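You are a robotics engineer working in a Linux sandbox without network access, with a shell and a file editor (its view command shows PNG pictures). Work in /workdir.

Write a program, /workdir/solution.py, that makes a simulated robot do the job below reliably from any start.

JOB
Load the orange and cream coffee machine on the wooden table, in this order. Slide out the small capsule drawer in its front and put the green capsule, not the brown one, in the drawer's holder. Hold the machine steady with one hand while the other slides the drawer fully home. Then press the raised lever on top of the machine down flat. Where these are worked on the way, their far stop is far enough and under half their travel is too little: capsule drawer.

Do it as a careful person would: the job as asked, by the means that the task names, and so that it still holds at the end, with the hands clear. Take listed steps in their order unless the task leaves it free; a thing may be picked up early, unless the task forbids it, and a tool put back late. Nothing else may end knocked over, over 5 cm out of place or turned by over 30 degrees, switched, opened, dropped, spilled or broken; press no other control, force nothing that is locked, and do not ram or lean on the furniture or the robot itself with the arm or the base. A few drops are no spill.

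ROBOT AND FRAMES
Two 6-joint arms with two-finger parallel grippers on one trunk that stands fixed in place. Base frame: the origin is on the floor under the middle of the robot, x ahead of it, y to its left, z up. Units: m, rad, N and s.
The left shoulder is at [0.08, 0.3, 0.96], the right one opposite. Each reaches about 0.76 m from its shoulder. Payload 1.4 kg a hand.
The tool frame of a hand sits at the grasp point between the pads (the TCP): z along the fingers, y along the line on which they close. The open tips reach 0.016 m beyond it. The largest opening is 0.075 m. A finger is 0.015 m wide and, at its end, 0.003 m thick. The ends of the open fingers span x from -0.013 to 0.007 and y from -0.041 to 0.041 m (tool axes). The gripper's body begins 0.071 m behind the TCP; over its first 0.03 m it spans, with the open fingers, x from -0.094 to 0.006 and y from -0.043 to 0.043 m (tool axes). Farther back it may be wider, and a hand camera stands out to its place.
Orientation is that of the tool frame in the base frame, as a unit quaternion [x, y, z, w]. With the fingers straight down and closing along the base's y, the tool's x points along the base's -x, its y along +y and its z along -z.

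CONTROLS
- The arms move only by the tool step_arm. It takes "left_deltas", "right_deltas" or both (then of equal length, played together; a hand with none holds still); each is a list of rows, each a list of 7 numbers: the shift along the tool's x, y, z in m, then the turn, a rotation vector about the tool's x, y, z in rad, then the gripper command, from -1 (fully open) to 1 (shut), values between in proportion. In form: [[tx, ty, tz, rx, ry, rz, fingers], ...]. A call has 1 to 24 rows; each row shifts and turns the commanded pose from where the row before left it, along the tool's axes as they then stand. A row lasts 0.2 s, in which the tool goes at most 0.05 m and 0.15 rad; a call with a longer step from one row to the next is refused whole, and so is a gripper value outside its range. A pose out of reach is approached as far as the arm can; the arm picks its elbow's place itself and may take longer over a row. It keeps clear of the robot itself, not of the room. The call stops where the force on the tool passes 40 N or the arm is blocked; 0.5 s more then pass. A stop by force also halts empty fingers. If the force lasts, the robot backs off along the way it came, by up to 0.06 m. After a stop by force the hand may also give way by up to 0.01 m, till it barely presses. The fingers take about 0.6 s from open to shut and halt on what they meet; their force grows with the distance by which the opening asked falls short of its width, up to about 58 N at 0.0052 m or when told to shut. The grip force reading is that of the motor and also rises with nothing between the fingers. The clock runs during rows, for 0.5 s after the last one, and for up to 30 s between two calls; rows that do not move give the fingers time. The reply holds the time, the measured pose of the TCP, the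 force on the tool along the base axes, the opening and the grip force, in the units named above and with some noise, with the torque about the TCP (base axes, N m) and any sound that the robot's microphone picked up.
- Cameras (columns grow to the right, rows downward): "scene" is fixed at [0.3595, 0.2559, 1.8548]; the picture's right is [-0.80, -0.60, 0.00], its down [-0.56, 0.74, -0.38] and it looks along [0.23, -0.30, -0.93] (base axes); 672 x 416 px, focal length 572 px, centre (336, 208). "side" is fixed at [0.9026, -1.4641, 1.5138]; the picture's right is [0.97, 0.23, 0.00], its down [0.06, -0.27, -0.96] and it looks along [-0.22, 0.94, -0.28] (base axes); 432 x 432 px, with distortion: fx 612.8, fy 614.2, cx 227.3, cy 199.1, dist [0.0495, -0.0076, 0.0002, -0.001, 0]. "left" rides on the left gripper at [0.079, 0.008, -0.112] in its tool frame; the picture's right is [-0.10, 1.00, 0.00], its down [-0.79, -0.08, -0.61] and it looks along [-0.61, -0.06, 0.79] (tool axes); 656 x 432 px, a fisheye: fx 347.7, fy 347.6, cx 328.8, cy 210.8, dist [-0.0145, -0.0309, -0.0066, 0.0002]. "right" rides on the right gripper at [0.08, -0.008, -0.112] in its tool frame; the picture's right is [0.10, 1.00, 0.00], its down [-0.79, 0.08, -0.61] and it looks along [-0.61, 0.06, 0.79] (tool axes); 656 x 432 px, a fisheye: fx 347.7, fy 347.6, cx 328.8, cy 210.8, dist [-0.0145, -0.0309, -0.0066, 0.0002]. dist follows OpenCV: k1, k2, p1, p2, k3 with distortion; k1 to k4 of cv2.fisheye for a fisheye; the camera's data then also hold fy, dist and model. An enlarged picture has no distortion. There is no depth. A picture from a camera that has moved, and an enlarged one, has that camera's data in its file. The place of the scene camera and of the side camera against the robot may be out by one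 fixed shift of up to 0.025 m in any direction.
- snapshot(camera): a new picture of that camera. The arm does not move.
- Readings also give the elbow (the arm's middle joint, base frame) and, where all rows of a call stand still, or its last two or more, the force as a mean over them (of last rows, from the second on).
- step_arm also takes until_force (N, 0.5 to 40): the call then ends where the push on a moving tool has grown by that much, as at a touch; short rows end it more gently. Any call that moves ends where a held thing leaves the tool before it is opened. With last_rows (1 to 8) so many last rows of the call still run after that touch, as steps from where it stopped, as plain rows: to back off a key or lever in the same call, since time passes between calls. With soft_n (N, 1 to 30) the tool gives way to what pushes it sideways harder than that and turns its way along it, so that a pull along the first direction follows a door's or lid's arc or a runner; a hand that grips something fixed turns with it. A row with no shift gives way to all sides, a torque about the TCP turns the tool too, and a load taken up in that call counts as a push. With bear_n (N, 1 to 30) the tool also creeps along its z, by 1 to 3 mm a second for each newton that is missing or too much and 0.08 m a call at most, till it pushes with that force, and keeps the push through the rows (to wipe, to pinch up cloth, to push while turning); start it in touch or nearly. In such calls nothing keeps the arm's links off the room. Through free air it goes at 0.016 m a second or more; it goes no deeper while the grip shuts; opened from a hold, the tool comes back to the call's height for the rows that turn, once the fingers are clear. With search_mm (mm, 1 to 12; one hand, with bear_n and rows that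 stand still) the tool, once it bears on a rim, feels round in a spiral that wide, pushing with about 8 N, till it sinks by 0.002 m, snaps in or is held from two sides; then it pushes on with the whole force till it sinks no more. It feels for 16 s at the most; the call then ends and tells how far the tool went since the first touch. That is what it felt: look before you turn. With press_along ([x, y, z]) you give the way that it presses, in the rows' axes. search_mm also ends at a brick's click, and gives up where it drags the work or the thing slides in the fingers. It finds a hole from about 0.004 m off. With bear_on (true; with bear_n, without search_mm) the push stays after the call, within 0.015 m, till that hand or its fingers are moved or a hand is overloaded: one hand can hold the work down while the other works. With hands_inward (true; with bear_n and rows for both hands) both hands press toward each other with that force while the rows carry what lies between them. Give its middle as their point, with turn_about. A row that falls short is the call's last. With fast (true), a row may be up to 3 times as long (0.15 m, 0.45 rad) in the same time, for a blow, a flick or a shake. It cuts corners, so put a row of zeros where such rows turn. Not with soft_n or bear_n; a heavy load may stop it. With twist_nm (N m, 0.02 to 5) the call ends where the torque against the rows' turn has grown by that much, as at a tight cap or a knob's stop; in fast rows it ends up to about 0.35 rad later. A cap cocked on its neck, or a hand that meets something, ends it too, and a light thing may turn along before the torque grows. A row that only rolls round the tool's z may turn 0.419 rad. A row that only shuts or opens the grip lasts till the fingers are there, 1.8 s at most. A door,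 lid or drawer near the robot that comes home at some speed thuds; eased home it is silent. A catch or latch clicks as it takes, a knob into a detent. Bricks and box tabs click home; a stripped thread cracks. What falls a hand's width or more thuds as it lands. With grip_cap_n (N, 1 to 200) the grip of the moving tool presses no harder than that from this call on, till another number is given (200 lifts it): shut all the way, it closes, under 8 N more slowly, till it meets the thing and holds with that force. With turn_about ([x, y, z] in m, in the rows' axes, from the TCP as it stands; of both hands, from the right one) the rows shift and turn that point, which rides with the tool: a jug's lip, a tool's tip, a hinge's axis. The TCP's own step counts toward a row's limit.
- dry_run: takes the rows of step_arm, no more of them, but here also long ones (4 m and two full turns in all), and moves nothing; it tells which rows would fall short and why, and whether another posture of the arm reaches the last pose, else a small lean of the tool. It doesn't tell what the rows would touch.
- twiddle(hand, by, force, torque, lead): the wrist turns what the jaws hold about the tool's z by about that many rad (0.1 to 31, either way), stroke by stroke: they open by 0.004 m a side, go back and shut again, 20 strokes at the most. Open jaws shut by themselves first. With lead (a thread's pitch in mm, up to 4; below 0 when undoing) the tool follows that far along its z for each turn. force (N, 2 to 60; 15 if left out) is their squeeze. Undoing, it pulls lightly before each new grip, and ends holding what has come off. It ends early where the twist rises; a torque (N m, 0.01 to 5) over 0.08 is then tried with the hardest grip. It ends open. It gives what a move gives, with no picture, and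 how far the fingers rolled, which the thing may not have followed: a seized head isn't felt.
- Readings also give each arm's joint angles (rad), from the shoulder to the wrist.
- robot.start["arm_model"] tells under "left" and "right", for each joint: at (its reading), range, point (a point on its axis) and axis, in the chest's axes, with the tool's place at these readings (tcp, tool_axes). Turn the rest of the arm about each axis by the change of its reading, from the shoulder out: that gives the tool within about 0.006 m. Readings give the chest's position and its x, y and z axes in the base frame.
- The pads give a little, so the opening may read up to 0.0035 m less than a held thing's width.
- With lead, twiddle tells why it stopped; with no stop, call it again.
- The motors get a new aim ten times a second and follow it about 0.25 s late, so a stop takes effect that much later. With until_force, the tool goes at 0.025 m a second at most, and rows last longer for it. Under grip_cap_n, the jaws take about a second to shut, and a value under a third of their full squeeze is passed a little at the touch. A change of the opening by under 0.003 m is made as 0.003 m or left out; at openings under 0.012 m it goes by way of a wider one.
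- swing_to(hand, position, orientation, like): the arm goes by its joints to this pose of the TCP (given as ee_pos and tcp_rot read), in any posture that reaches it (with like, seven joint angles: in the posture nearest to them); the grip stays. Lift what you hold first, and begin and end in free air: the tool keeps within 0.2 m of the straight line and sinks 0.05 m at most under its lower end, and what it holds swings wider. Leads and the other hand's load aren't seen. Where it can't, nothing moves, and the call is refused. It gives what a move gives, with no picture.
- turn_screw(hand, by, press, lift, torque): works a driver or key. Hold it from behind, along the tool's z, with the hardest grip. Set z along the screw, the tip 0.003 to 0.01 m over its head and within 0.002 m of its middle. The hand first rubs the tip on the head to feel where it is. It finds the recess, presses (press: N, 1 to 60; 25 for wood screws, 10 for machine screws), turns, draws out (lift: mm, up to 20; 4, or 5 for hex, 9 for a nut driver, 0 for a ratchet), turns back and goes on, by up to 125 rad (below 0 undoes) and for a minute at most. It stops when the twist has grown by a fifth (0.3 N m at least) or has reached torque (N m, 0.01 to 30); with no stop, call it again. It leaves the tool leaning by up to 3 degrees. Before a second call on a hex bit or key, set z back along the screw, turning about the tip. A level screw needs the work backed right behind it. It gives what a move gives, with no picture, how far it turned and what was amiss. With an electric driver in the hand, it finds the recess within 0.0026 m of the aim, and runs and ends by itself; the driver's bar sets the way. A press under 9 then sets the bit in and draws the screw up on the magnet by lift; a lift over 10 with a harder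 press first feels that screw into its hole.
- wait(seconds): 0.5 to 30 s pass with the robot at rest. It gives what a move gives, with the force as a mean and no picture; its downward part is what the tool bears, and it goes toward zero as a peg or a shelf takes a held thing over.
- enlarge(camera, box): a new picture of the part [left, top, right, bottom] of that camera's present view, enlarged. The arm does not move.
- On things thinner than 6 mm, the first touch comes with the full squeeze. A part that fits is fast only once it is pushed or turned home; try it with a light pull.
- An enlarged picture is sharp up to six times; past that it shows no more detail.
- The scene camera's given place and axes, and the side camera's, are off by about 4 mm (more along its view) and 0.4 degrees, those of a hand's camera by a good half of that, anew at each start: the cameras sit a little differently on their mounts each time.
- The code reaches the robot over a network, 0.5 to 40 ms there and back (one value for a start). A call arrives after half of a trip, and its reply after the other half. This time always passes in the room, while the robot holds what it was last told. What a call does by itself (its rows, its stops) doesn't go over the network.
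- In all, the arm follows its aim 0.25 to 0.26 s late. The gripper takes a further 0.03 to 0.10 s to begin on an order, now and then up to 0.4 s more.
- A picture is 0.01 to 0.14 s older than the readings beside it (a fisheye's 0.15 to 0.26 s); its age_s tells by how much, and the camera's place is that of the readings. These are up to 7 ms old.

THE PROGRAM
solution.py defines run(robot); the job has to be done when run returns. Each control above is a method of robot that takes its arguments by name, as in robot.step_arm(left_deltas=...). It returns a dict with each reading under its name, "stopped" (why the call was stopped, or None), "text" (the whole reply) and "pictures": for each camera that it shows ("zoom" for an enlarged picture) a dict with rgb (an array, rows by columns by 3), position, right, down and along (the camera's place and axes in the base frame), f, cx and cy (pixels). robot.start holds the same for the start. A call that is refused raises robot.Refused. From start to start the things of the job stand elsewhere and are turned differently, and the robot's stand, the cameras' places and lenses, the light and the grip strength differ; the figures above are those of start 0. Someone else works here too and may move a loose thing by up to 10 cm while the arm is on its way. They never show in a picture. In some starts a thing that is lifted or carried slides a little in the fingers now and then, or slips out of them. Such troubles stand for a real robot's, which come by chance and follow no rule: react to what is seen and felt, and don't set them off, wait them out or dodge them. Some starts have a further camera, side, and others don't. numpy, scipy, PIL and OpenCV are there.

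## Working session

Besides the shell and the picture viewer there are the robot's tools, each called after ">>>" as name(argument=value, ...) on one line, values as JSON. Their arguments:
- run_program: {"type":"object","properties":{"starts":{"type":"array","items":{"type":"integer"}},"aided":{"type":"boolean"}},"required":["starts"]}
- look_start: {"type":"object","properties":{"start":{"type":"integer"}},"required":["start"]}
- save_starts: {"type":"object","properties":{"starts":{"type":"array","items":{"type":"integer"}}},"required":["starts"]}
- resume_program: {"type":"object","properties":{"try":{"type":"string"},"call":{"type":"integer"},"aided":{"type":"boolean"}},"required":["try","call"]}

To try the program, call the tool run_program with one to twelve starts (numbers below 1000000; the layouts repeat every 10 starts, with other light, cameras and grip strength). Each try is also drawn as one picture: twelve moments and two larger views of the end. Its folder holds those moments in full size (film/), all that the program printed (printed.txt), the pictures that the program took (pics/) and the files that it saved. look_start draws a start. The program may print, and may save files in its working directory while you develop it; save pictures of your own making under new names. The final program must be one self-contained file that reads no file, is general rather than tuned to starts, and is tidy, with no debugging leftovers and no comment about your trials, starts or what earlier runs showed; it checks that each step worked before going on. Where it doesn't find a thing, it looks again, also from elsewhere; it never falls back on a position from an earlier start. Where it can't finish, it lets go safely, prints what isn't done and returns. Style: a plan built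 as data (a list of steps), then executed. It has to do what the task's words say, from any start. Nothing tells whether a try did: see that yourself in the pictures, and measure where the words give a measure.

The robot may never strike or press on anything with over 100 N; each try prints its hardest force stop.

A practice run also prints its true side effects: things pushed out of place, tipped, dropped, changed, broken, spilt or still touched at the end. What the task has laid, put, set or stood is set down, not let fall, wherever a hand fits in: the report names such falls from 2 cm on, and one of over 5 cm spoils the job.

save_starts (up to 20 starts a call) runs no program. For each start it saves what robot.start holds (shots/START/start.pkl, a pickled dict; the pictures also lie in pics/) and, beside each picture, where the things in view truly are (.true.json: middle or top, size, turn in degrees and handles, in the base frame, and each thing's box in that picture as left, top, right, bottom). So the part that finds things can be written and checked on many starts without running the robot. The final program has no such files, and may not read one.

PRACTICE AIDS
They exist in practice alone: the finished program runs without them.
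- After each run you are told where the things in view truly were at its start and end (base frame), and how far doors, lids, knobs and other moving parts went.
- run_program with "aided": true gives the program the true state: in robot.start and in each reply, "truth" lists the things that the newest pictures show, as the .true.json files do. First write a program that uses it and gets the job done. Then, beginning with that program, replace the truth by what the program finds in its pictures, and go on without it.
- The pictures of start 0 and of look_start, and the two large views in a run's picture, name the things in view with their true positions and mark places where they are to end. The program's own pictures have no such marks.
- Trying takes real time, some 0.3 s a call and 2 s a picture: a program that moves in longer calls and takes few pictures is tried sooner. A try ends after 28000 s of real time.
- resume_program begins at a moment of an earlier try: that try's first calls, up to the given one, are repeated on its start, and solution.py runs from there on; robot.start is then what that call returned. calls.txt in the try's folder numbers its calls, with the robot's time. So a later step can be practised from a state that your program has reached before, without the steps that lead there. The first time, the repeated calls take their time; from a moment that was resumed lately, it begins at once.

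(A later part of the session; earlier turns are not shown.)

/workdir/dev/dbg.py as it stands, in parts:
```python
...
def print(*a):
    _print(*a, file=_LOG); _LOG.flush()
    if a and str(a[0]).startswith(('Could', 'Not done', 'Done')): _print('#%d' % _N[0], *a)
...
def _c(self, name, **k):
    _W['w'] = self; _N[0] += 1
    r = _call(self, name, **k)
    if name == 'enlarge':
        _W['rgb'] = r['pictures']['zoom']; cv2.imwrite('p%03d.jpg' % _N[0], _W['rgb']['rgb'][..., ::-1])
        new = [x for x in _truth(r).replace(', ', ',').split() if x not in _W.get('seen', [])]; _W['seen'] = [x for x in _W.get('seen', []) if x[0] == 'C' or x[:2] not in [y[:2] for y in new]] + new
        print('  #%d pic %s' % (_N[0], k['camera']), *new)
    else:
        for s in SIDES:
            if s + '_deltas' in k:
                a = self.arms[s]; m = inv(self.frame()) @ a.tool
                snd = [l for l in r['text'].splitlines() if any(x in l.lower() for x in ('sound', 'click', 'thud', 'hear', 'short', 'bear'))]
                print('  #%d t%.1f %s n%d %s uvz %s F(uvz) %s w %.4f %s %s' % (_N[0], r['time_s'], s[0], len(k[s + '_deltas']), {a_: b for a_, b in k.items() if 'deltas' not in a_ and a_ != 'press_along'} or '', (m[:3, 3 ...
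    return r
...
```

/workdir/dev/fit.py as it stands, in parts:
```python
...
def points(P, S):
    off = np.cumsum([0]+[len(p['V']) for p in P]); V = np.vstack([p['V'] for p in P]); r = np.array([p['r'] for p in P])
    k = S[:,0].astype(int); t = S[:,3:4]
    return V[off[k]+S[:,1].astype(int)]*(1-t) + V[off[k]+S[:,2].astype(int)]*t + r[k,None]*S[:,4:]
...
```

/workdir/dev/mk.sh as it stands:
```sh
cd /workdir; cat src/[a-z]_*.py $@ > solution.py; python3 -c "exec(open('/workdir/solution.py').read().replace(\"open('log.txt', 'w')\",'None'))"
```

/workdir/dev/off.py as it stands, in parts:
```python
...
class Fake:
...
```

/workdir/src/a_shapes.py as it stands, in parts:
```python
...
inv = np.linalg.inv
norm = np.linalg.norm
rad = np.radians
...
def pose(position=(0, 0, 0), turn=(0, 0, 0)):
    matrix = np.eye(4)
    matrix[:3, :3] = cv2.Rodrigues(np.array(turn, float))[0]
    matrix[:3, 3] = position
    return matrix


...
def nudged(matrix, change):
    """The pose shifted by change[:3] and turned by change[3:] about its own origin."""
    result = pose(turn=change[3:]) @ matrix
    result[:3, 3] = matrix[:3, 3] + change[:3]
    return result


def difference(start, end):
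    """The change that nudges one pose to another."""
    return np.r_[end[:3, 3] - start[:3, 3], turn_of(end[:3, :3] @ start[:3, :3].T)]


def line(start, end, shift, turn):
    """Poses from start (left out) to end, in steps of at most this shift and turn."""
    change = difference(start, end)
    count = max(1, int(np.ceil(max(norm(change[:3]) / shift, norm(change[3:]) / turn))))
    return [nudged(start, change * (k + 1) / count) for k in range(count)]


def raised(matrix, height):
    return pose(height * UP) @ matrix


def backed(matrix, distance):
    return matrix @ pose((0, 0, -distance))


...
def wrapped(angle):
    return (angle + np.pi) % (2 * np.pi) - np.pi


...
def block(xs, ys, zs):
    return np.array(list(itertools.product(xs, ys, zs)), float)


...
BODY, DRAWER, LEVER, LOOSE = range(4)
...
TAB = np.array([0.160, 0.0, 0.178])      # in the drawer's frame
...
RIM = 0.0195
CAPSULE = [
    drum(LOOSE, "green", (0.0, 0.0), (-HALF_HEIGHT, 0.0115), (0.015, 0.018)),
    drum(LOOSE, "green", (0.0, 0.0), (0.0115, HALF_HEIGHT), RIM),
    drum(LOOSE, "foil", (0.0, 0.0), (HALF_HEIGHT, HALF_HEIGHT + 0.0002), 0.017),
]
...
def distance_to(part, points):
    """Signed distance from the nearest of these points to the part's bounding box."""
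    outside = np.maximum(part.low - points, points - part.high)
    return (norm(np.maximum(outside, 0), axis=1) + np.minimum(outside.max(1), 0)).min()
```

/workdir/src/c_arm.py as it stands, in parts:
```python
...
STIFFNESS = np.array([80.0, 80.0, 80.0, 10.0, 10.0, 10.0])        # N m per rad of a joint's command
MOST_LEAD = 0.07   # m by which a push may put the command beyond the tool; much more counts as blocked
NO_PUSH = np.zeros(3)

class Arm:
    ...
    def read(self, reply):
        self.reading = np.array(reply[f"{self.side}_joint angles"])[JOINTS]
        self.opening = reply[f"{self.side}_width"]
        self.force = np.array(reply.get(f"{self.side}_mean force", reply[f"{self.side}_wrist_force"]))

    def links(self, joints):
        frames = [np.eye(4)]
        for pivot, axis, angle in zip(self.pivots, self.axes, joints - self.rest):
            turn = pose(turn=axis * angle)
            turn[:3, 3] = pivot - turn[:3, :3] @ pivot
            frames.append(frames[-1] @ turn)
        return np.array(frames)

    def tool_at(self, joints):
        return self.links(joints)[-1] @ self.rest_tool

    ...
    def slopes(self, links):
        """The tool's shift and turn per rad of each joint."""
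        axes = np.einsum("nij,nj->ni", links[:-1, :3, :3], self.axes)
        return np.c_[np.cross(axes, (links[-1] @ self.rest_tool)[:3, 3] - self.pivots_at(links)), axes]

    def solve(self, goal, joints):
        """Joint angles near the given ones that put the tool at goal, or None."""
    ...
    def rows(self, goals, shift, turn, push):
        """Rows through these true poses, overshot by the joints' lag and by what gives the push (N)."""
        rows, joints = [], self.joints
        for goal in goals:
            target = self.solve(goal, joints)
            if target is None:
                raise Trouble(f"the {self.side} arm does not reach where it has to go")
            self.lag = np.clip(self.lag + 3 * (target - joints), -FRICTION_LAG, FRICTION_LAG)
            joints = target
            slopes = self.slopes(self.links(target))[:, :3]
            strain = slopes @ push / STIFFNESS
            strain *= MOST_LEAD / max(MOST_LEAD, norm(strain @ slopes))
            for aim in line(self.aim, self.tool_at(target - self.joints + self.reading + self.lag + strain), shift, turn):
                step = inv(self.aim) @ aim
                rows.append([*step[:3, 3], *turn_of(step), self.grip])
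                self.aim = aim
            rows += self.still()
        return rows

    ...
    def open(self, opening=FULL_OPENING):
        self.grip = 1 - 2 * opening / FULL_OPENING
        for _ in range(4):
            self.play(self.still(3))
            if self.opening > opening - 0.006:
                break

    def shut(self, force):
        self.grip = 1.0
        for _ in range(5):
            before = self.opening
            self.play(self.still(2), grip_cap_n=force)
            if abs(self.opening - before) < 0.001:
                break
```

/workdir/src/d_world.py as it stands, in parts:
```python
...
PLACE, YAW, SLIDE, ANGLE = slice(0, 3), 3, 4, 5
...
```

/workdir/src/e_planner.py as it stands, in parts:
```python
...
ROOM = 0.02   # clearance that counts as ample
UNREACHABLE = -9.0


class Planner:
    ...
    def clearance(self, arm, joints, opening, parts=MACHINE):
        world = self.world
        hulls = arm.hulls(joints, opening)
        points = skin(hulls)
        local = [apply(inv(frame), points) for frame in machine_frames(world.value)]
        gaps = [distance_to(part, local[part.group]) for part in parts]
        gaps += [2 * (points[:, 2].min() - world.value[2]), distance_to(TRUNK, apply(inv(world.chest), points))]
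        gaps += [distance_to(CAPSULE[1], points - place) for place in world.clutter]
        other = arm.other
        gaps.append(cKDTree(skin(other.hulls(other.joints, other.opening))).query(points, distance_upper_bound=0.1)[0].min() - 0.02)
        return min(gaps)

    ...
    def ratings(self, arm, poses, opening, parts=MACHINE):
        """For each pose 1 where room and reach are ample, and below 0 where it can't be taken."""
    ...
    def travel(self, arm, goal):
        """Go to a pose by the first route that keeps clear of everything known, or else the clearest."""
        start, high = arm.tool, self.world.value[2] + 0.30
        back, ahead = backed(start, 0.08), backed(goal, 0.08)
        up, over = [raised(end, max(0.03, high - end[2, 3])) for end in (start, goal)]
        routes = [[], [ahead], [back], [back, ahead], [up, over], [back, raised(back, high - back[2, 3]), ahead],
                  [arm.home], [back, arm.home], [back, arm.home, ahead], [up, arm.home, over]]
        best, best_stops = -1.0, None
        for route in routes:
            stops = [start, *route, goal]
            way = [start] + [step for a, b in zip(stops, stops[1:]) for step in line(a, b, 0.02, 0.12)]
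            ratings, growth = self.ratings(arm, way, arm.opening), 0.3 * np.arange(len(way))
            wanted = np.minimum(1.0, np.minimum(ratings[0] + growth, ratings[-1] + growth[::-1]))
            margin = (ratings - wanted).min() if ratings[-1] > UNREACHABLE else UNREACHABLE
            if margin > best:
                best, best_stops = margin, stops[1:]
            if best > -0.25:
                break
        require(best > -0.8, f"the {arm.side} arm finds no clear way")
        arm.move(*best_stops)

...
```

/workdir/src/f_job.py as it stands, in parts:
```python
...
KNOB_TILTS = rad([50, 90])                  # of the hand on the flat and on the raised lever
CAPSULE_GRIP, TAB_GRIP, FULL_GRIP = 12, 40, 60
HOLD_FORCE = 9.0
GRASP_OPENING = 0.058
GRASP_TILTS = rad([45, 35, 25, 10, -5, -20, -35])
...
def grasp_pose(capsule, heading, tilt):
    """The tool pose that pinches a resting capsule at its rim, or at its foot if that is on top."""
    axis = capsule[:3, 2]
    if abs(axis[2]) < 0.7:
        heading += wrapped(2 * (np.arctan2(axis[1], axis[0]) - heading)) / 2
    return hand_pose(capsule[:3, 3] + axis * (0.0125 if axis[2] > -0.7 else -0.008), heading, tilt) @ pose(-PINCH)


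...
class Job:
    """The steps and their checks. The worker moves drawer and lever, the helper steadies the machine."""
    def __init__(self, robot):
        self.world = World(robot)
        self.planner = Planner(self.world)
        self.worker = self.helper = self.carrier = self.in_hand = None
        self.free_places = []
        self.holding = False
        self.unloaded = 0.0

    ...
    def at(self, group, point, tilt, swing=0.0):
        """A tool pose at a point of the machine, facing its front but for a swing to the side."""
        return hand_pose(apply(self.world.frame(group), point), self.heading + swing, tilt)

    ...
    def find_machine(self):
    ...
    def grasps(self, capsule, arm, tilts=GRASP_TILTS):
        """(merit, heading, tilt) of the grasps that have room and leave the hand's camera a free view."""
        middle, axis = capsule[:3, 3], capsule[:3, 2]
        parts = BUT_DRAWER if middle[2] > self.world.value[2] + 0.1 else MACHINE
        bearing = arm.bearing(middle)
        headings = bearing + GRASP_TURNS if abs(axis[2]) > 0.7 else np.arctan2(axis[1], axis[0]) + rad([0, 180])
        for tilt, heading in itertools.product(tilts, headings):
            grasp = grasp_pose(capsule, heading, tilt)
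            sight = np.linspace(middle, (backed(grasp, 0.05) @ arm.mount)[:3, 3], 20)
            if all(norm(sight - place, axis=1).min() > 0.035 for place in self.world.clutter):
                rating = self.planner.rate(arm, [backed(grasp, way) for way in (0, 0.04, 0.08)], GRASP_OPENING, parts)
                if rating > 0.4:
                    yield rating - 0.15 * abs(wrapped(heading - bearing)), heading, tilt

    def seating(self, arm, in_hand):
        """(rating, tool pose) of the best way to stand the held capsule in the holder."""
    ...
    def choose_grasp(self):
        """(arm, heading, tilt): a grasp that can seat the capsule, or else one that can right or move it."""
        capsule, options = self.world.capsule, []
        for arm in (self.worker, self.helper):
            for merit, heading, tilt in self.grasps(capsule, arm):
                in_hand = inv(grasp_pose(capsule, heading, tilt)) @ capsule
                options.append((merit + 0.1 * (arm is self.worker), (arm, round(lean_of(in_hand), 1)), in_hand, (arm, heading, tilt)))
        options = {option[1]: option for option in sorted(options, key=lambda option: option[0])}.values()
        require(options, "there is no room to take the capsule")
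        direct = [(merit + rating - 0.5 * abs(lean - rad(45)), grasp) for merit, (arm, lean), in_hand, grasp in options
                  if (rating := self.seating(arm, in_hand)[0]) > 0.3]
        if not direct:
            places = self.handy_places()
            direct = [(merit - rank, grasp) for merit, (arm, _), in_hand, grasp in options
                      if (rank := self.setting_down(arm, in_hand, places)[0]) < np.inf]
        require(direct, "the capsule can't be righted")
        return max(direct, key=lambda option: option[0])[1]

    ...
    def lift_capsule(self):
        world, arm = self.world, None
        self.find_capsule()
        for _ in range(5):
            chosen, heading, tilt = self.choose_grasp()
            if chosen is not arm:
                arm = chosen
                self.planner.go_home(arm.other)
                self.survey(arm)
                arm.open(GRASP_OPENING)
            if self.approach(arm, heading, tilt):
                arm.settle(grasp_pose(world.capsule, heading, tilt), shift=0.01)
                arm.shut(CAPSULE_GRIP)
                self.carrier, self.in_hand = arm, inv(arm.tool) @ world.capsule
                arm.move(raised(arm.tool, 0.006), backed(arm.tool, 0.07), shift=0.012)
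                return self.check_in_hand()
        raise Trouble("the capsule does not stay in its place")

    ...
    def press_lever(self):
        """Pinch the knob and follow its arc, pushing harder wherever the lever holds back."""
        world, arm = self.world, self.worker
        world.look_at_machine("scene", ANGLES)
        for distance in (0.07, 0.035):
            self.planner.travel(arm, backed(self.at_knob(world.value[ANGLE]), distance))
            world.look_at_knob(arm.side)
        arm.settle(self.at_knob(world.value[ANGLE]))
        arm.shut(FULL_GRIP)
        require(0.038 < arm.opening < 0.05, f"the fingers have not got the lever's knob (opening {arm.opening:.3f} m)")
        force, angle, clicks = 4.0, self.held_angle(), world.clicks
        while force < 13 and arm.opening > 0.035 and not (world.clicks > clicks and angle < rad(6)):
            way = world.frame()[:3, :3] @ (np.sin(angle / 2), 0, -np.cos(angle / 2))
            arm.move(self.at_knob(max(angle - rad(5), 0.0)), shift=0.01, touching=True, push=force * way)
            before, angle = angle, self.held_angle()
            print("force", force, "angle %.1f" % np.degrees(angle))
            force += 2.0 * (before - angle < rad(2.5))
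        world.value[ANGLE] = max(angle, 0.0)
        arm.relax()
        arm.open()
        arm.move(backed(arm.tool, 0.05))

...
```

>>> run_program(starts=[0,3,14], aided=true)

```text
start 0: the program ran to its end; ended at 87 s after 54 calls; force stops 0; side effects: none; picture: runs/014_start0/film.png
truly, at the start (base frame, m): capsule drawer middle [0.576, 0.042, 0.924], slid to 0.0 (shut 0.0, open 0.072); coffee capsule middle [0.506, -0.181, 0.764], turned -28.0 degrees; capsule holder top [0.599, 0.037, 0.924], turned -103.0 degrees; capsule coffee machine middle [0.687, 0.017, 0.871], turned -103.0 degrees; piercing lever middle [0.66, 0.023, 1.079], turned to 54.3 degrees (shut 0.0, open 55.0); crumb of crust middle [0.428, 0.244, 0.753], turned -46.0 degrees; crumb of crust middle [0.405, 0.228, 0.751], turned 22.0 degrees; crumb of crust middle [0.45, 0.224, 0.752], turned -113.0 degrees; crumb of crust middle [0.475, 0.24, 0.752], turned 180.0 degrees; coffee capsule middle [0.5, -0.24, 0.764], turned -180.0 degrees; napkin middle [0.477, 0.387, 0.751], its own corners [[0.62, 0.525, 0.751], [0.36, 0.532, 0.753], [0.345, 0.266, 0.751], [0.605, 0.259, 0.752]], 100% lying open; short coffee button middle [0.606, 0.075, 0.995], slid to -0.0 (shut 0.0, open 0.002); mandarin middle [0.708, 0.27, 0.779], turned 180.0 degrees; fruit bowl middle [0.75, 0.27, 0.779], turned -180.0 degrees; long coffee button middle [0.588, -0.001, 0.995], slid to -0.0 (shut 0.0, open 0.002); mandarin middle [0.763, 0.242, 0.778], turned 180.0 degrees
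truly, at the end (base frame, m): capsule drawer middle [0.508, 0.058, 0.924], slid to 0.0699 (shut 0.0, open 0.072); coffee capsule middle [0.506, -0.181, 0.764], turned -28.0 degrees; capsule holder top [0.531, 0.052, 0.924], turned -103.0 degrees; capsule coffee machine middle [0.687, 0.017, 0.871], turned -103.0 degrees; piercing lever middle [0.66, 0.023, 1.079], turned to 54.4 degrees (shut 0.0, open 55.0); crumb of crust middle [0.405, 0.228, 0.751], turned 22.0 degrees; crumb of crust middle [0.428, 0.244, 0.753], turned -46.0 degrees; crumb of crust middle [0.45, 0.224, 0.752], turned -113.0 degrees; crumb of crust middle [0.475, 0.24, 0.752], turned 180.0 degrees; napkin middle [0.477, 0.387, 0.751], its own corners [[0.62, 0.525, 0.751], [0.36, 0.532, 0.753], [0.345, 0.266, 0.751], [0.605, 0.259, 0.752]], 100% lying open; coffee capsule middle [0.5, -0.24, 0.764], turned -180.0 degrees; short coffee button middle [0.606, 0.075, 0.995], slid to -0.0 (shut 0.0, open 0.002); long coffee button middle [0.588, -0.001, 0.995], slid to -0.0 (shut 0.0, open 0.002); mandarin middle [0.708, 0.27, 0.779], turned 180.0 degrees
truly, parts that move: capsule drawer slides from 0 (shut) to 72 (open) mm: 0 at the start, 0 to 69.9 on the way, 69.9 at the end; piercing lever turns from 0 (shut) to 55 (open) degrees: 54.3 at the start, 54.3 to 54.4 on the way, 54.4 at the end; short coffee button slides from 0 (shut) to 2 (open) mm: -0 at the start, -0 to -0 on the way, -0 at the end; long coffee button slides from 0 (shut) to 2 (open) mm: -0 at the start, -0 to -0 on the way, -0 at the end
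#23 Could not pick up the green capsule: the left arm finds no clear way.
#32 Could not pick up the green capsule: the left arm finds no clear way.
#41 Could not pick up the green capsule: the left arm finds no clear way.
#50 Could not pick up the green capsule: the left arm finds no clear way.
#54 Not done: pick up the green capsule; put the capsule in the holder; hold the machine steady; slide the drawer home; let go of the machine; press the lever flat; take the hands clear

start 3: the program ran to its end; ended at 182 s after 131 calls; force stops 0; side effects: none; picture: runs/014_start3/film.png
truly, at the start (base frame, m): capsule drawer middle [0.59, -0.011, 0.924], slid to 0.0001 (shut 0.0, open 0.072); coffee capsule middle [0.447, 0.048, 0.764], turned -90.0 degrees; capsule holder top [0.613, -0.013, 0.924], turned -95.0 degrees; capsule coffee machine middle [0.704, -0.021, 0.871], turned -95.0 degrees; piercing lever middle [0.676, -0.019, 1.079], turned to 54.3 degrees (shut 0.0, open 55.0); coffee capsule middle [0.396, -0.028, 0.764], turned 135.0 degrees; long coffee button middle [0.608, -0.052, 0.995], slid to -0.0 (shut 0.0, open 0.002); tea towel middle [0.572, -0.573, 1.037], its own corners [[0.661, -0.478, 0.911], [0.473, -0.657, 0.913], [0.491, -0.667, 0.918], [0.67, -0.483, 0.921]], 6% lying open; short coffee button middle [0.615, 0.026, 0.995], slid to -0.0 (shut 0.0, open 0.002); capsule coffee machine plug middle [0.807, -0.31, 0.771], turned 134.0 degrees
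truly, at the end (base frame, m): capsule drawer middle [0.588, -0.012, 0.924], slid to 0.0 (shut 0.0, open 0.072); coffee capsule middle [0.608, -0.013, 0.939], turned -72.0 degrees; capsule holder top [0.612, -0.014, 0.924], turned -95.0 degrees; capsule coffee machine middle [0.702, -0.022, 0.871], turned -95.0 degrees; piercing lever middle [0.635, -0.016, 1.002], turned to -0.0 degrees (shut 0.0, open 55.0); tea towel middle [0.572, -0.573, 1.037], its own corners [[0.661, -0.478, 0.911], [0.473, -0.657, 0.913], [0.491, -0.667, 0.918], [0.67, -0.483, 0.921]], 6% lying open; long coffee button middle [0.606, -0.053, 0.995], slid to -0.0 (shut 0.0, open 0.002); coffee capsule middle [0.396, -0.028, 0.764], turned 135.0 degrees; short coffee button middle [0.613, 0.025, 0.995], slid to -0.0 (shut 0.0, open 0.002)
truly, parts that move: capsule drawer slides from 0 (shut) to 72 (open) mm: 0.1 at the start, -0 to 65.8 on the way, 0 at the end; piercing lever turns from 0 (shut) to 55 (open) degrees: 54.3 at the start, -0 to 54.4 on the way, -0 at the end; long coffee button slides from 0 (shut) to 2 (open) mm: -0 at the start, -0 to -0 on the way, -0 at the end; short coffee button slides from 0 (shut) to 2 (open) mm: -0 at the start, -0 to -0 on the way, -0 at the end; radio tuning knob turns from 0 (shut) to 270 (open) degrees: 0 at the start, 0 to 0 on the way, 0 at the end
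#107 Could not press the lever flat: the right arm stopped in row 3 (right hand): the arm was blocked; the commanded pose is now the measured one.
#131 Done: the capsule is in, the drawer is home and the lever is flat.

start 14: the program ran to its end; ended at 151 s after 114 calls; force stops 0; side effects: none; picture: runs/014_start14/film.png
truly, at the start (base frame, m): capsule drawer middle [0.521, -0.111, 0.924], slid to 0.0001 (shut 0.0, open 0.072); coffee capsule middle [0.397, -0.132, 0.764], turned -99.0 degrees; capsule holder top [0.539, -0.097, 0.924], turned -52.0 degrees; capsule coffee machine middle [0.611, -0.041, 0.871], turned -52.0 degrees; piercing lever middle [0.589, -0.058, 1.079], turned to 54.3 degrees (shut 0.0, open 55.0); coffee capsule middle [0.4, -0.24, 0.764], turned -180.0 degrees; crumb of crust middle [0.375, 0.24, 0.752], turned 180.0 degrees; crumb of crust middle [0.328, 0.244, 0.753], turned -46.0 degrees; crumb of crust middle [0.35, 0.224, 0.752], turned -113.0 degrees; napkin middle [0.377, 0.387, 0.751], its own corners [[0.52, 0.525, 0.751], [0.26, 0.532, 0.753], [0.245, 0.266, 0.751], [0.505, 0.259, 0.752]], 100% lying open; crumb of crust middle [0.305, 0.228, 0.751], turned 22.0 degrees; mandarin middle [0.608, 0.27, 0.779], turned 180.0 degrees; long coffee button middle [0.562, -0.128, 0.995], slid to -0.0 (shut 0.0, open 0.002); fruit bowl middle [0.65, 0.27, 0.779], turned -180.0 degrees; short coffee button middle [0.514, -0.067, 0.995], slid to -0.0 (shut 0.0, open 0.002); mandarin middle [0.663, 0.242, 0.778], turned 180.0 degrees
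truly, at the end (base frame, m): capsule drawer middle [0.519, -0.11, 0.924], slid to 0.0 (shut 0.0, open 0.072); coffee capsule middle [0.538, -0.097, 0.939], turned -28.0 degrees; capsule holder top [0.538, -0.096, 0.924], turned -52.0 degrees; capsule coffee machine middle [0.61, -0.04, 0.871], turned -52.0 degrees; piercing lever middle [0.557, -0.082, 1.002], turned to 0.0 degrees (shut 0.0, open 55.0); coffee capsule middle [0.4, -0.24, 0.764], turned -180.0 degrees; crumb of crust middle [0.328, 0.244, 0.753], turned -46.0 degrees; crumb of crust middle [0.375, 0.24, 0.752], turned 180.0 degrees; crumb of crust middle [0.35, 0.224, 0.752], turned -113.0 degrees; napkin middle [0.377, 0.387, 0.751], its own corners [[0.52, 0.525, 0.751], [0.26, 0.532, 0.753], [0.245, 0.266, 0.751], [0.505, 0.259, 0.752]], 100% lying open; crumb of crust middle [0.305, 0.228, 0.751], turned 22.0 degrees; long coffee button middle [0.56, -0.128, 0.995], slid to -0.0 (shut 0.0, open 0.002); short coffee button middle [0.513, -0.066, 0.995], slid to -0.0 (shut 0.0, open 0.002); mandarin middle [0.608, 0.27, 0.779], turned 180.0 degrees; fruit bowl middle [0.65, 0.27, 0.779], turned -180.0 degrees; mandarin middle [0.663, 0.242, 0.778], turned 180.0 degrees
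truly, parts that move: capsule drawer slides from 0 (shut) to 72 (open) mm: 0.1 at the start, -0 to 68.8 on the way, 0 at the end; piercing lever turns from 0 (shut) to 55 (open) degrees: 54.3 at the start, -0 to 54.4 on the way, 0 at the end; long coffee button slides from 0 (shut) to 2 (open) mm: -0 at the start, -0 to -0 on the way, -0 at the end; short coffee button slides from 0 (shut) to 2 (open) mm: -0 at the start, -0 to -0 on the way, -0 at the end
#114 Done: the capsule is in, the drawer is home and the lever is flat.
```

```bash
cd /workdir && sed -n '/> take_capsule/,/> let_go/p' runs/014_start0/log.txt | head -16 | cut -c1-170; echo; sed -n '/> open_drawer/,/> leave/p' runs/014_start3/log.txt | tail -9| cut -c1-130; sed -n '/> hold_machine/,/> let_go/p' runs/014_start3/log.txt | grep -v '^> survey' | cut -c1-130 | tail -n +6; echo; grep -A22 '> press_lever' runs/014_start3/log.txt | tail -23 | cut -c1-130;  grep force runs/014_start3/log.txt | tail -12 | tr '\n' ';'; echo; grep force runs/014_start14/log.txt | tr '\n' ';'
```

```text
> take_capsule
> find_capsule
> clear_hands
  #17 t23.1 l n9  uvz [ 377.5 -206.7  251.8] F(uvz) [ 1.7  2.  -2.3] w 0.0746  
  #18 t25.0 r n6  uvz [244.2 375.7 249.8] F(uvz) [-0.6 -1.  -0.2] w 0.0749  
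  #19 pic scene
  #20 pic scene
     capsule overlap 0.67 (next 0.33) xyz [ 0.489 -0.185  0.765] uvz [133.2 233.7  14.3] axis [-0.  0.  1.]
     grasp left heading -78 tilt 45 clutter [[0.97, -0.14, 0.78], [0.48, -0.24, 0.78]]
> survey left
  #21 t31.2 l n9  uvz [306.   -2.3 257.1] F(uvz) [ 2.4 -2.9 -1.1] w 0.0746  
  #22 pic left
     machine fit n 155 share 0.76 s 0.0694 lev 54.6 corr [-0.2  0.1  0.8]
  #23 t33.0 l n3  uvz [305.8  -2.  257. ] F(uvz) [ 1.7 -1.4 -1.1] w 0.0581  
!! take_capsule the left arm finds no clear way
Could not pick up the green capsule: the left arm finds no clear way.

  #9 t10.0 r n2  uvz [163.5  -0.8 178.9] F(uvz) [ 1.   2.1 -2.4] w 0.0749  
  #10 t10.9 r n2  uvz [159.6   0.9 178.4] F(uvz) [-4.2 -5.2  0.3] w 0.0749  
     settled [ 2.1 -0.9 -0.4]
  #11 t13.4 r n2 {'grip_cap_n': 40} uvz [159.5  -0.2 178.5] F(uvz) [-3.4 -4.2  0.3] w 0.0434  
  #12 t14.3 r n2 {'grip_cap_n': 40} uvz [159.5  -0.2 178.5] F(uvz) [-4.7 -6.   0.2] w 0.0434  
> slide 
  #13 t17.5 r n13  uvz [226.2  -1.3 176.7] F(uvz) [-5.  -5.3  0.5] w 0.0434  
  #14 t18.4 r n2  uvz [225.6  -0.5 176.7] F(uvz) [-3.  -4.1  1. ] w 0.0434  
> leave_tab
  #62 t90.1 l n2 {'grip_cap_n': 40} uvz [309.7  -0.1 257.1] F(uvz) [ 1.6 -2.9 -1.2] w 0.0000  
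  #63 t91.1 l n2 {'grip_cap_n': 40} uvz [309.7  -0.1 257.1] F(uvz) [ 1.5 -2.3 -0.8] w 0.0000  
  #64 t94.1 l n11  uvz [ 50.1 -55.6 297.6] F(uvz) [11.4 -2.7 -3.4] w 0.0000  
  #65 pic left
     machine fit n 122 share 0.55 s 0.0670 lev 54.3 corr [1.  0.8 1.1]
  #66 t95.6 l n3  uvz [ 50.5 -52.4 259.8] F(uvz) [-8.1  2.1  2.3] w 0.0000  
     settled [0.6 0.1 2.2]
  #67 t96.7 l n3  uvz [ 49.2 -50.1 258.1] F(uvz) [-11.4   2.6   3.5] w 0.0000  
  #68 t98.8 l n8  uvz [ 51.4 -52.6 254.7] F(uvz) [-2.3  1.2  6.9] w 0.0000  
> shut_drawer
  #69 t101.9 r n12  uvz [313.6  -0.7 258.3] F(uvz) [ 1.9  4.2 -2. ] w 0.0749  
  #70 pic right M=[0.704,-0.022]/-95.0/0
     machine fit n 137 share 0.73 s 0.0658 lev 54.3 corr [1.2 0.5 0.1]
> grip_tab
  #71 t103.9 r n4  uvz [258.3   3.9 205.7] F(uvz) [ 0.8 -0.3  2.2] w 0.0749  
  #72 pic right
     machine fit n 127 share 0.72 s 0.0648 lev 54.3 corr [ 0.4 -0.1  0.3]
  #73 t105.5 r n4  uvz [225.8  -0.7 179.3] F(uvz) [ 3.6  4.1 -0.4] w 0.0749  
     settled [-1.   0.7 -1.3]
  #74 t108.0 r n2 {'grip_cap_n': 40} uvz [224.   -2.  180.5] F(uvz) [1.7 0.8 0.4] w 0.0437  
  #75 t108.9 r n2 {'grip_cap_n': 40} uvz [224.   -2.  180.5] F(uvz) [ 0.6 -0.7  1.3] w 0.0437  
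> slide 
  #76 t111.4 r n10  uvz [173.6  -2.9 180.6] F(uvz) [4.7 5.6 0.3] w 0.0437  
  #77 t112.4 r n2  uvz [168.4  -3.2 181.1] F(uvz) [-0.   0.4  0.8] w 0.0437  
  #78 t113.3 r n2  uvz [169.7  -5.1 181.1] F(uvz) [-1.5 -1.   0.9] w 0.0437  
> slide 
  #79 t114.7 r n4  uvz [158.6  -4.3 181.2] F(uvz) [9.1 8.1 0.4] w 0.0437  ['heard: click']
  #80 t115.6 r n2  uvz [159.9  -5.4 181.5] F(uvz) [0.3 1.8 0.1] w 0.0437  
> leave_tab
  #81 t117.0 r n3  uvz [159.9  -5.4 181.5] F(uvz) [0.4 0.9 0.2] w 0.0746  
  #82 t118.1 r n3  uvz [201.4 -10.9 214.1] F(uvz) [-4.6 -4.6  0.8] w 0.0746  
  #83 t119.5 r n4  uvz [243.1   3.  258.4] F(uvz) [-1.1  0.2 -2.4] w 0.0746  
  #84 pic right s=0.0000 C=[0.61,-0.012,0.939]/0 M=[0.704,-0.021]/-95.0/0
     machine fit n 130 share 0.70 s 0.0002 lev 54.3 corr [-1.7  2.3 -1.1]
> release_machine
  #85 t122.1 l n7  uvz [ 52.8 -51.  258.8] F(uvz) [-6.5  1.8  0.9] w 0.0000  
  #86 t123.2 l n3  uvz [ 56.6 -49.5 312.1] F(uvz) [ 8.  -2.7 -2.1] w 0.0000  
  #87 t126.9 l n15  uvz [ 371.6 -285.   245.5] F(uvz) [-1.8  0.7  1.4] w 0.0000  
  #88 t128.6 l n3  uvz [ 373.4 -286.   246.2] F(uvz) [-3.   0.3  1.5] w 0.0749  
> press_lever
  #89 pic scene
     machine fit n 148 share 0.85 s -0.0001 lev 54.6 corr [2.  0.3 0. ]
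  #90 t131.1 r n7  uvz [143.9   5.1 397.5] F(uvz) [ 0.4 -0.2  1.3] w 0.0746  
  #91 pic right
     machine fit n 24 share 0.67 s -0.0001 lev 54.6 corr [-0.1 -1.1  4.9]
  #92 t132.5 r n3  uvz [101.8  -2.7 371.9] F(uvz) [ 5.1  2.9 -1.3] w 0.0746  
  #93 pic right
     machine fit n 25 share 0.76 s -0.0001 lev 54.5 corr [ 0.6  0.1 -1.8]
  #94 t134.1 r n4  uvz [ 72.6  -2.7 387.9] F(uvz) [ 5.4  4.2 -3. ] w 0.0746  
  #95 t135.0 r n2  uvz [ 71.2  -0.5 384.1] F(uvz) [-3.  -1.9  0.2] w 0.0746  
     settled [0.4 0.5 1.7]
  #96 t136.4 r n2 {'grip_cap_n': 60} uvz [ 71.1  -2.  383.8] F(uvz) [-0.8 -1.4  0.6] w 0.0418  
  #97 t137.3 r n2 {'grip_cap_n': 60} uvz [ 71.1  -2.  383.8] F(uvz) [-1.7 -1.7  0.6] w 0.0418  
  #98 t139.0 r n6  uvz [ 78.8  -4.  379.3] F(uvz) [-8.5 -3.9  2.5] w 0.0418  
force 4.0 angle 51.1
  #99 t140.0 r n2  uvz [ 87.2  -4.6 375.5] F(uvz) [-8.  -2.9  2.4] w 0.0418  
force 4.0 angle 48.0
  #100 t140.9 r n2  uvz [ 93.7  -3.8 369.9] F(uvz) [-8.3 -5.7  3.5] w 0.0418  
force 4.0 angle 45.1
  #101 t141.9 r n2  uvz [ 98.3  -3.9 366. ] F(uvz) [-7.9 -3.3  2.7] w 0.0418  
force 4.0 angle 43.0
  #102 t143.2 r n4  uvz [105.   -4.1 359. ] F(uvz) [-4.4 -1.7  3.6] w 0.0418  
force 6.0 angle 39.6
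  #103 t144.4 r n3  uvz [111.5  -3.9 350.9] F(uvz) [-4.9 -1.3  3.3] w 0.0418  
force 6.0 angle 36.0
  #104 t145.5 r n3  uvz [117.6  -4.6 342.8] F(uvz) [-0.9  2.2  2.8] w 0.0418  
force 6.0 angle 32.5
  #105 t146.7 r n3  uvz [121.8  -3.8 336.7] F(uvz) [2.2 2.5 3.7] w 0.0418  
force 6.0 angle 29.9
  #106 t147.6 r n2  uvz [123.5  -4.1 333.8] F(uvz) [-2.2 -0.3  7.2] w 0.0418  
force 6.0 angle 28.7
  #107 t149.2 r n3  uvz [128.8  -2.8 325.7] F(uvz) [ 0.2 -0.3  0.7] w 0.0418 stopped in row 3 (right hand): the arm was blocked; t
!! press_lever the right arm stopped in row 3 (right hand): the arm was blocked; the commanded pose is now the measured one
Could not press the lever flat: the right arm stopped in row 3 (right hand): the arm was blocked; the commanded pose is now the me
> let_go

> press_lever
  #112 pic scene C=[0.608,-0.013,0.939]/0 M=[0.702,-0.022]/-95.0/0 lev=26.3
     machine fit n 146 share 0.86 s -0.0006 lev 26.9 corr [-1.5 -1.5 -0.1]
  #113 t160.0 r n13  uvz [190.4  -2.5 357.2] F(uvz) [0.2 0.6 1.7] w 0.0746  
  #114 pic right
     machine fit n 95 share 0.62 s -0.0005 lev 25.9 corr [-2.  -0.1 -1.5]
  #115 t161.4 r n3  uvz [159.4   2.2 334.2] F(uvz) [ 4.3  3.3 -3.4] w 0.0746  
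  #116 pic right
     machine fit n 97 share 0.60 s -0.0005 lev 25.9 corr [0.3 1.4 1.9]
  #117 t163.0 r n4  uvz [125.8  -0.9 327.3] F(uvz) [ 7.4  5.6 -3.2] w 0.0746  
     settled [ 0.6  0.9 -1.2]
  #118 t164.2 r n2 {'grip_cap_n': 60} uvz [125.4  -0.6 328.4] F(uvz) [ 7.1  6.3 -1.4] w 0.0418  
  #119 t165.1 r n2 {'grip_cap_n': 60} uvz [125.4  -0.6 328.4] F(uvz) [ 6.6  6.  -0. ] w 0.0418  
  #120 t167.1 r n7  uvz [125.7  -1.2 326.7] F(uvz) [1.7 3.  1.8] w 0.0418  
force 4.0 angle 26.1
  #121 t168.4 r n4  uvz [130.4  -2.3 319.7] F(uvz) [2.4 2.9 3.3] w 0.0418  
force 6.0 angle 23.2
  #122 t169.3 r n2  uvz [131.5  -1.1 316.1] F(uvz) [4.  3.  3.2] w 0.0415  
force 6.0 angle 21.9
  #123 t170.7 r n4  uvz [139.   -1.  295.7] F(uvz) [2.1 3.4 5.5] w 0.0418  
force 8.0 angle 14.3
  #124 t171.8 r n3  uvz [145.3  -2.1 266.6] F(uvz) [4.2 4.2 2.7] w 0.0418  
force 8.0 angle 3.8
force 4.0 angle 43.0;force 6.0 angle 39.6;force 6.0 angle 36.0;force 6.0 angle 32.5;force 6.0 angle 29.9;force 6.0 angle 28.7;force 4.0 angle 26.1;force 6.0 angle 23.2;force 6.0 angle 21.9;force 8.0 angle 14.3;force 8.0 angle 3.8;force 8.0 angle -1.0;
force 4.0 angle 51.6;force 4.0 angle 49.2;force 6.0 angle 46.3;force 6.0 angle 42.2;force 6.0 angle 38.0;force 6.0 angle 34.5;force 6.0 angle 32.2;force 8.0 angle 28.8;force 8.0 angle 25.0;force 8.0 angle 20.8;force 8.0 angle 15.3;force 8.0 angle 7.8;force 8.0 angle 0.2;
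```

```bash
cd /workdir && cat > dev/t7.py <<'E'
exec(open('/workdir/dev/off.py').read())
R=Fake(0); j=Job(R); w=j.world; j.find_machine(); w.value[SLIDE]=0.069
for a in w.arms.values(): a.reading=a.solve(a.home,a.rest)
w.capsule=pose((0.489,-0.185,0.765)); w.clutter=[np.array([0.484,-0.244,0.78])]
for a in w.arms.values():
    for m,h,t in sorted(j.grasps(w.capsule,a,GRASP_TILTS[:2]))[::-1][:4]:
        print(a.side,'%.2f %.0f %.0f'%(m,np.degrees(h),np.degrees(t)),'seat %.2f'%j.seating(a,inv(grasp_pose(w.capsule,h,t))@w.capsule)[0])
a=w.arms['left']; a.reading=a.solve(backed(j.at(DRAWER,TAB+(0,0,.01),rad(50)),0.11),a.rest); a.opening=0.058
goal=backed(grasp_pose(w.capsule,rad(-78),rad(45)),0.08); start=a.tool
for stops in ([start,goal],[start,backed(start,.08),backed(goal,.08),goal],[start,backed(start,.08),a.home,backed(goal,.08),goal]):
    way=[start]+[s for p,q in zip(stops,stops[1:]) for s in line(p,q,0.02,0.12)]
    print(j.planner.ratings(a,way,0.058).round(1))
E
python3 dev/t7.py
```

```text
[ 1.   1.   1.   1.   1.   0.5  0.4  0.4  0.2  0.1 -0.2  0.   0.4  0.7  0.7  0.8]
[ 1.   1.   1.   1.   1.   1.   1.   1.   1.   1.   1.   1.   1.   1.   1.   0.5 -0.   0.1  0.3 -0.1 -0.   0.6  0.6  0.8  0.8]
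[ 1.   1.   1.   1.   1.   1.   1.   1.   1.   1.   1.   1.   1.   1.   1.   1.   1.   1.   1.   1.   1.   1.   1.   1.   1.   1.   1.   1.   0.6 -0.1 -0.1 -0.2 -0.2 -0.2 -0.2 -0.4 -0.  -0.1 -0.
  0.6  0.6  0.8  0.8]
```

```bash
cd /workdir && python3 - <<'E'
p='src/e_planner.py'; s=open(p).read()
s=s.replace('''        routes = [[], [ahead], [back], [back, ahead], [up, over], [back, raised(back, high - back[2, 3]), ahead],
                  [arm.home], [back, arm.home], [back, arm.home, ahead], [up, arm.home, over]]
''','''        routes = [[], [ahead], [back], [back, ahead], [up, over], [arm.home], [back, arm.home], [back, arm.home, ahead]]
        for change in DETOURS:
            via = nudged(start, difference(start, goal) / 2 + change)
            routes += [[via], [back, via, ahead]]
''')
s=s.replace("UNREACHABLE = -9.0","UNREACHABLE = -9.0\nDETOURS = [np.r_[step, 0, 0, 0] * size for size in (0.06, 0.12) for step in block((-1, 0), (0, -1, 1), (0, 1, -1))]")
open(p,'w').write(s)
p='src/f_job.py'; s=open(p).read()
s=s.replace("yield rating - 0.15 * abs(wrapped(heading - bearing)), heading, tilt","yield rating - 0.15 * abs(wrapped(heading - bearing)) - 0.3 * max(0, abs(bearing) - 0.6), heading, tilt")
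open(p,'w').write(s)
E
sed -i 's/0.765))/w.value[2]+.0145))/; s/-0.244,0.78/-0.244,w.value[2]+.029/' dev/t7.py; python3 dev/t7.py | head -8
```

```text
left 0.79 -79 45 seat 1.00
left 0.75 -64 45 seat 1.00
left 0.51 -49 45 seat 1.00
left 0.29 -34 45 seat 1.00
right 0.59 -60 45 seat 0.33
right 0.53 -60 35 seat -9.00
right 0.43 -75 35 seat -9.00
right 0.38 -45 45 seat 0.33
```

```bash
cd /workdir && python3 - <<'E'
p='src/e_planner.py'; s=open(p).read()
s=s.replace('''        gaps += [distance_to(CAPSULE[1], points - place) for place in world.clutter]
''','''        for top in world.clutter:
            beside, above = norm((points - top)[:, :2], axis=1) - RIM, points[:, 2] - top[2]
            gaps.append(np.hypot(np.maximum(beside, 0), np.maximum(above, 0)).min())
''')
open(p,'w').write(s)

p='src/c_arm.py'; s=open(p).read()
s=s.replace('''MOST_LEAD = 0.07   # m by which a push may put the command beyond the tool; much more counts as blocked
''','''MOST_STRAIN = 0.17   # rad that a push may put a joint's command ahead; with much more the arm counts as blocked
''')
s=s.replace('''            slopes = self.slopes(self.links(target))[:, :3]
            strain = slopes @ push / STIFFNESS
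            strain *= MOST_LEAD / max(MOST_LEAD, norm(strain @ slopes))
            for aim in line(self.aim, self.tool_at(target - self.joints + self.reading + self.lag + strain), shift, turn):
''','''            lead = target - self.joints + self.lag + self.slopes(self.links(target))[:, :3] @ push / STIFFNESS
            if push.any():
                lead *= MOST_STRAIN / max(MOST_STRAIN, np.abs(lead).max())
            for aim in line(self.aim, self.tool_at(self.reading + lead), shift, turn):
''')
open(p,'w').write(s)

p='src/f_job.py'; s=open(p).read()
s=s.replace("CAPSULE_GRIP, TAB_GRIP, FULL_GRIP = 12, 40, 60","CAPSULE_GRIP, TAB_GRIP, LEVER_GRIP = 12, 40, 18").replace("FULL_GRIP","LEVER_GRIP")
s=s.replace("HOLD_FORCE = 9.0","HOLD_FORCE = 8.0")
s=s.replace("force, angle, clicks = 4.0,","force, angle, clicks = 2.0,")
s=s.replace("        self.free_places = []","        self.free_places, self.tried = [], []")
s=s.replace('''                options.append((merit + 0.1 * (arm is self.worker),''','''                merit -= 0.2 * sum(arm is other and abs(wrapped(heading - way)) < 0.4 for other, way in self.tried)
                options.append((merit + 0.1 * (arm is self.worker),''')
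s=s.replace('''            if chosen is not arm:
''','''            self.tried.append((chosen, heading))
            if chosen is not arm:
''')
s=s.replace('''                arm.shut(CAPSULE_GRIP)
''','''                arm.shut(CAPSULE_GRIP)
                self.tried.clear()
''')
open(p,'w').write(s)
p='dev/dbg.py'; s=open(p).read()
s=s.replace("a.opening, r['stopped'] or '', snd or ''))","a.opening, (r['stopped'] or '')[:70], snd or ''), *(['err', ((a.solve(a.aim, a.reading) - a.reading) * 1e3).round().astype(int)] if a.grip > 0 and a.solve(a.aim, a.reading) is not None and np.abs(a.solve(a.aim, a.reading) - a.reading).max() > 0.04 else []))")
open(p,'w').write(s)
E
python3 dev/t7.py | head -8; sh dev/mk.sh dev/dbg.py
```

```text
left 0.80 -64 45 seat 1.00
left 0.79 -79 45 seat 1.00
left 0.44 -49 45 seat 1.00
right 0.66 -60 35 seat -9.00
right 0.62 -60 45 seat 0.33
right 0.49 45 35 seat -9.00
right 0.43 -75 35 seat -9.00
[ 1.   1.   1.   1.   1.   0.5  0.6  0.5  0.4  0.4 -0.2  0.2  0.4  1.   1.   1. ]
```

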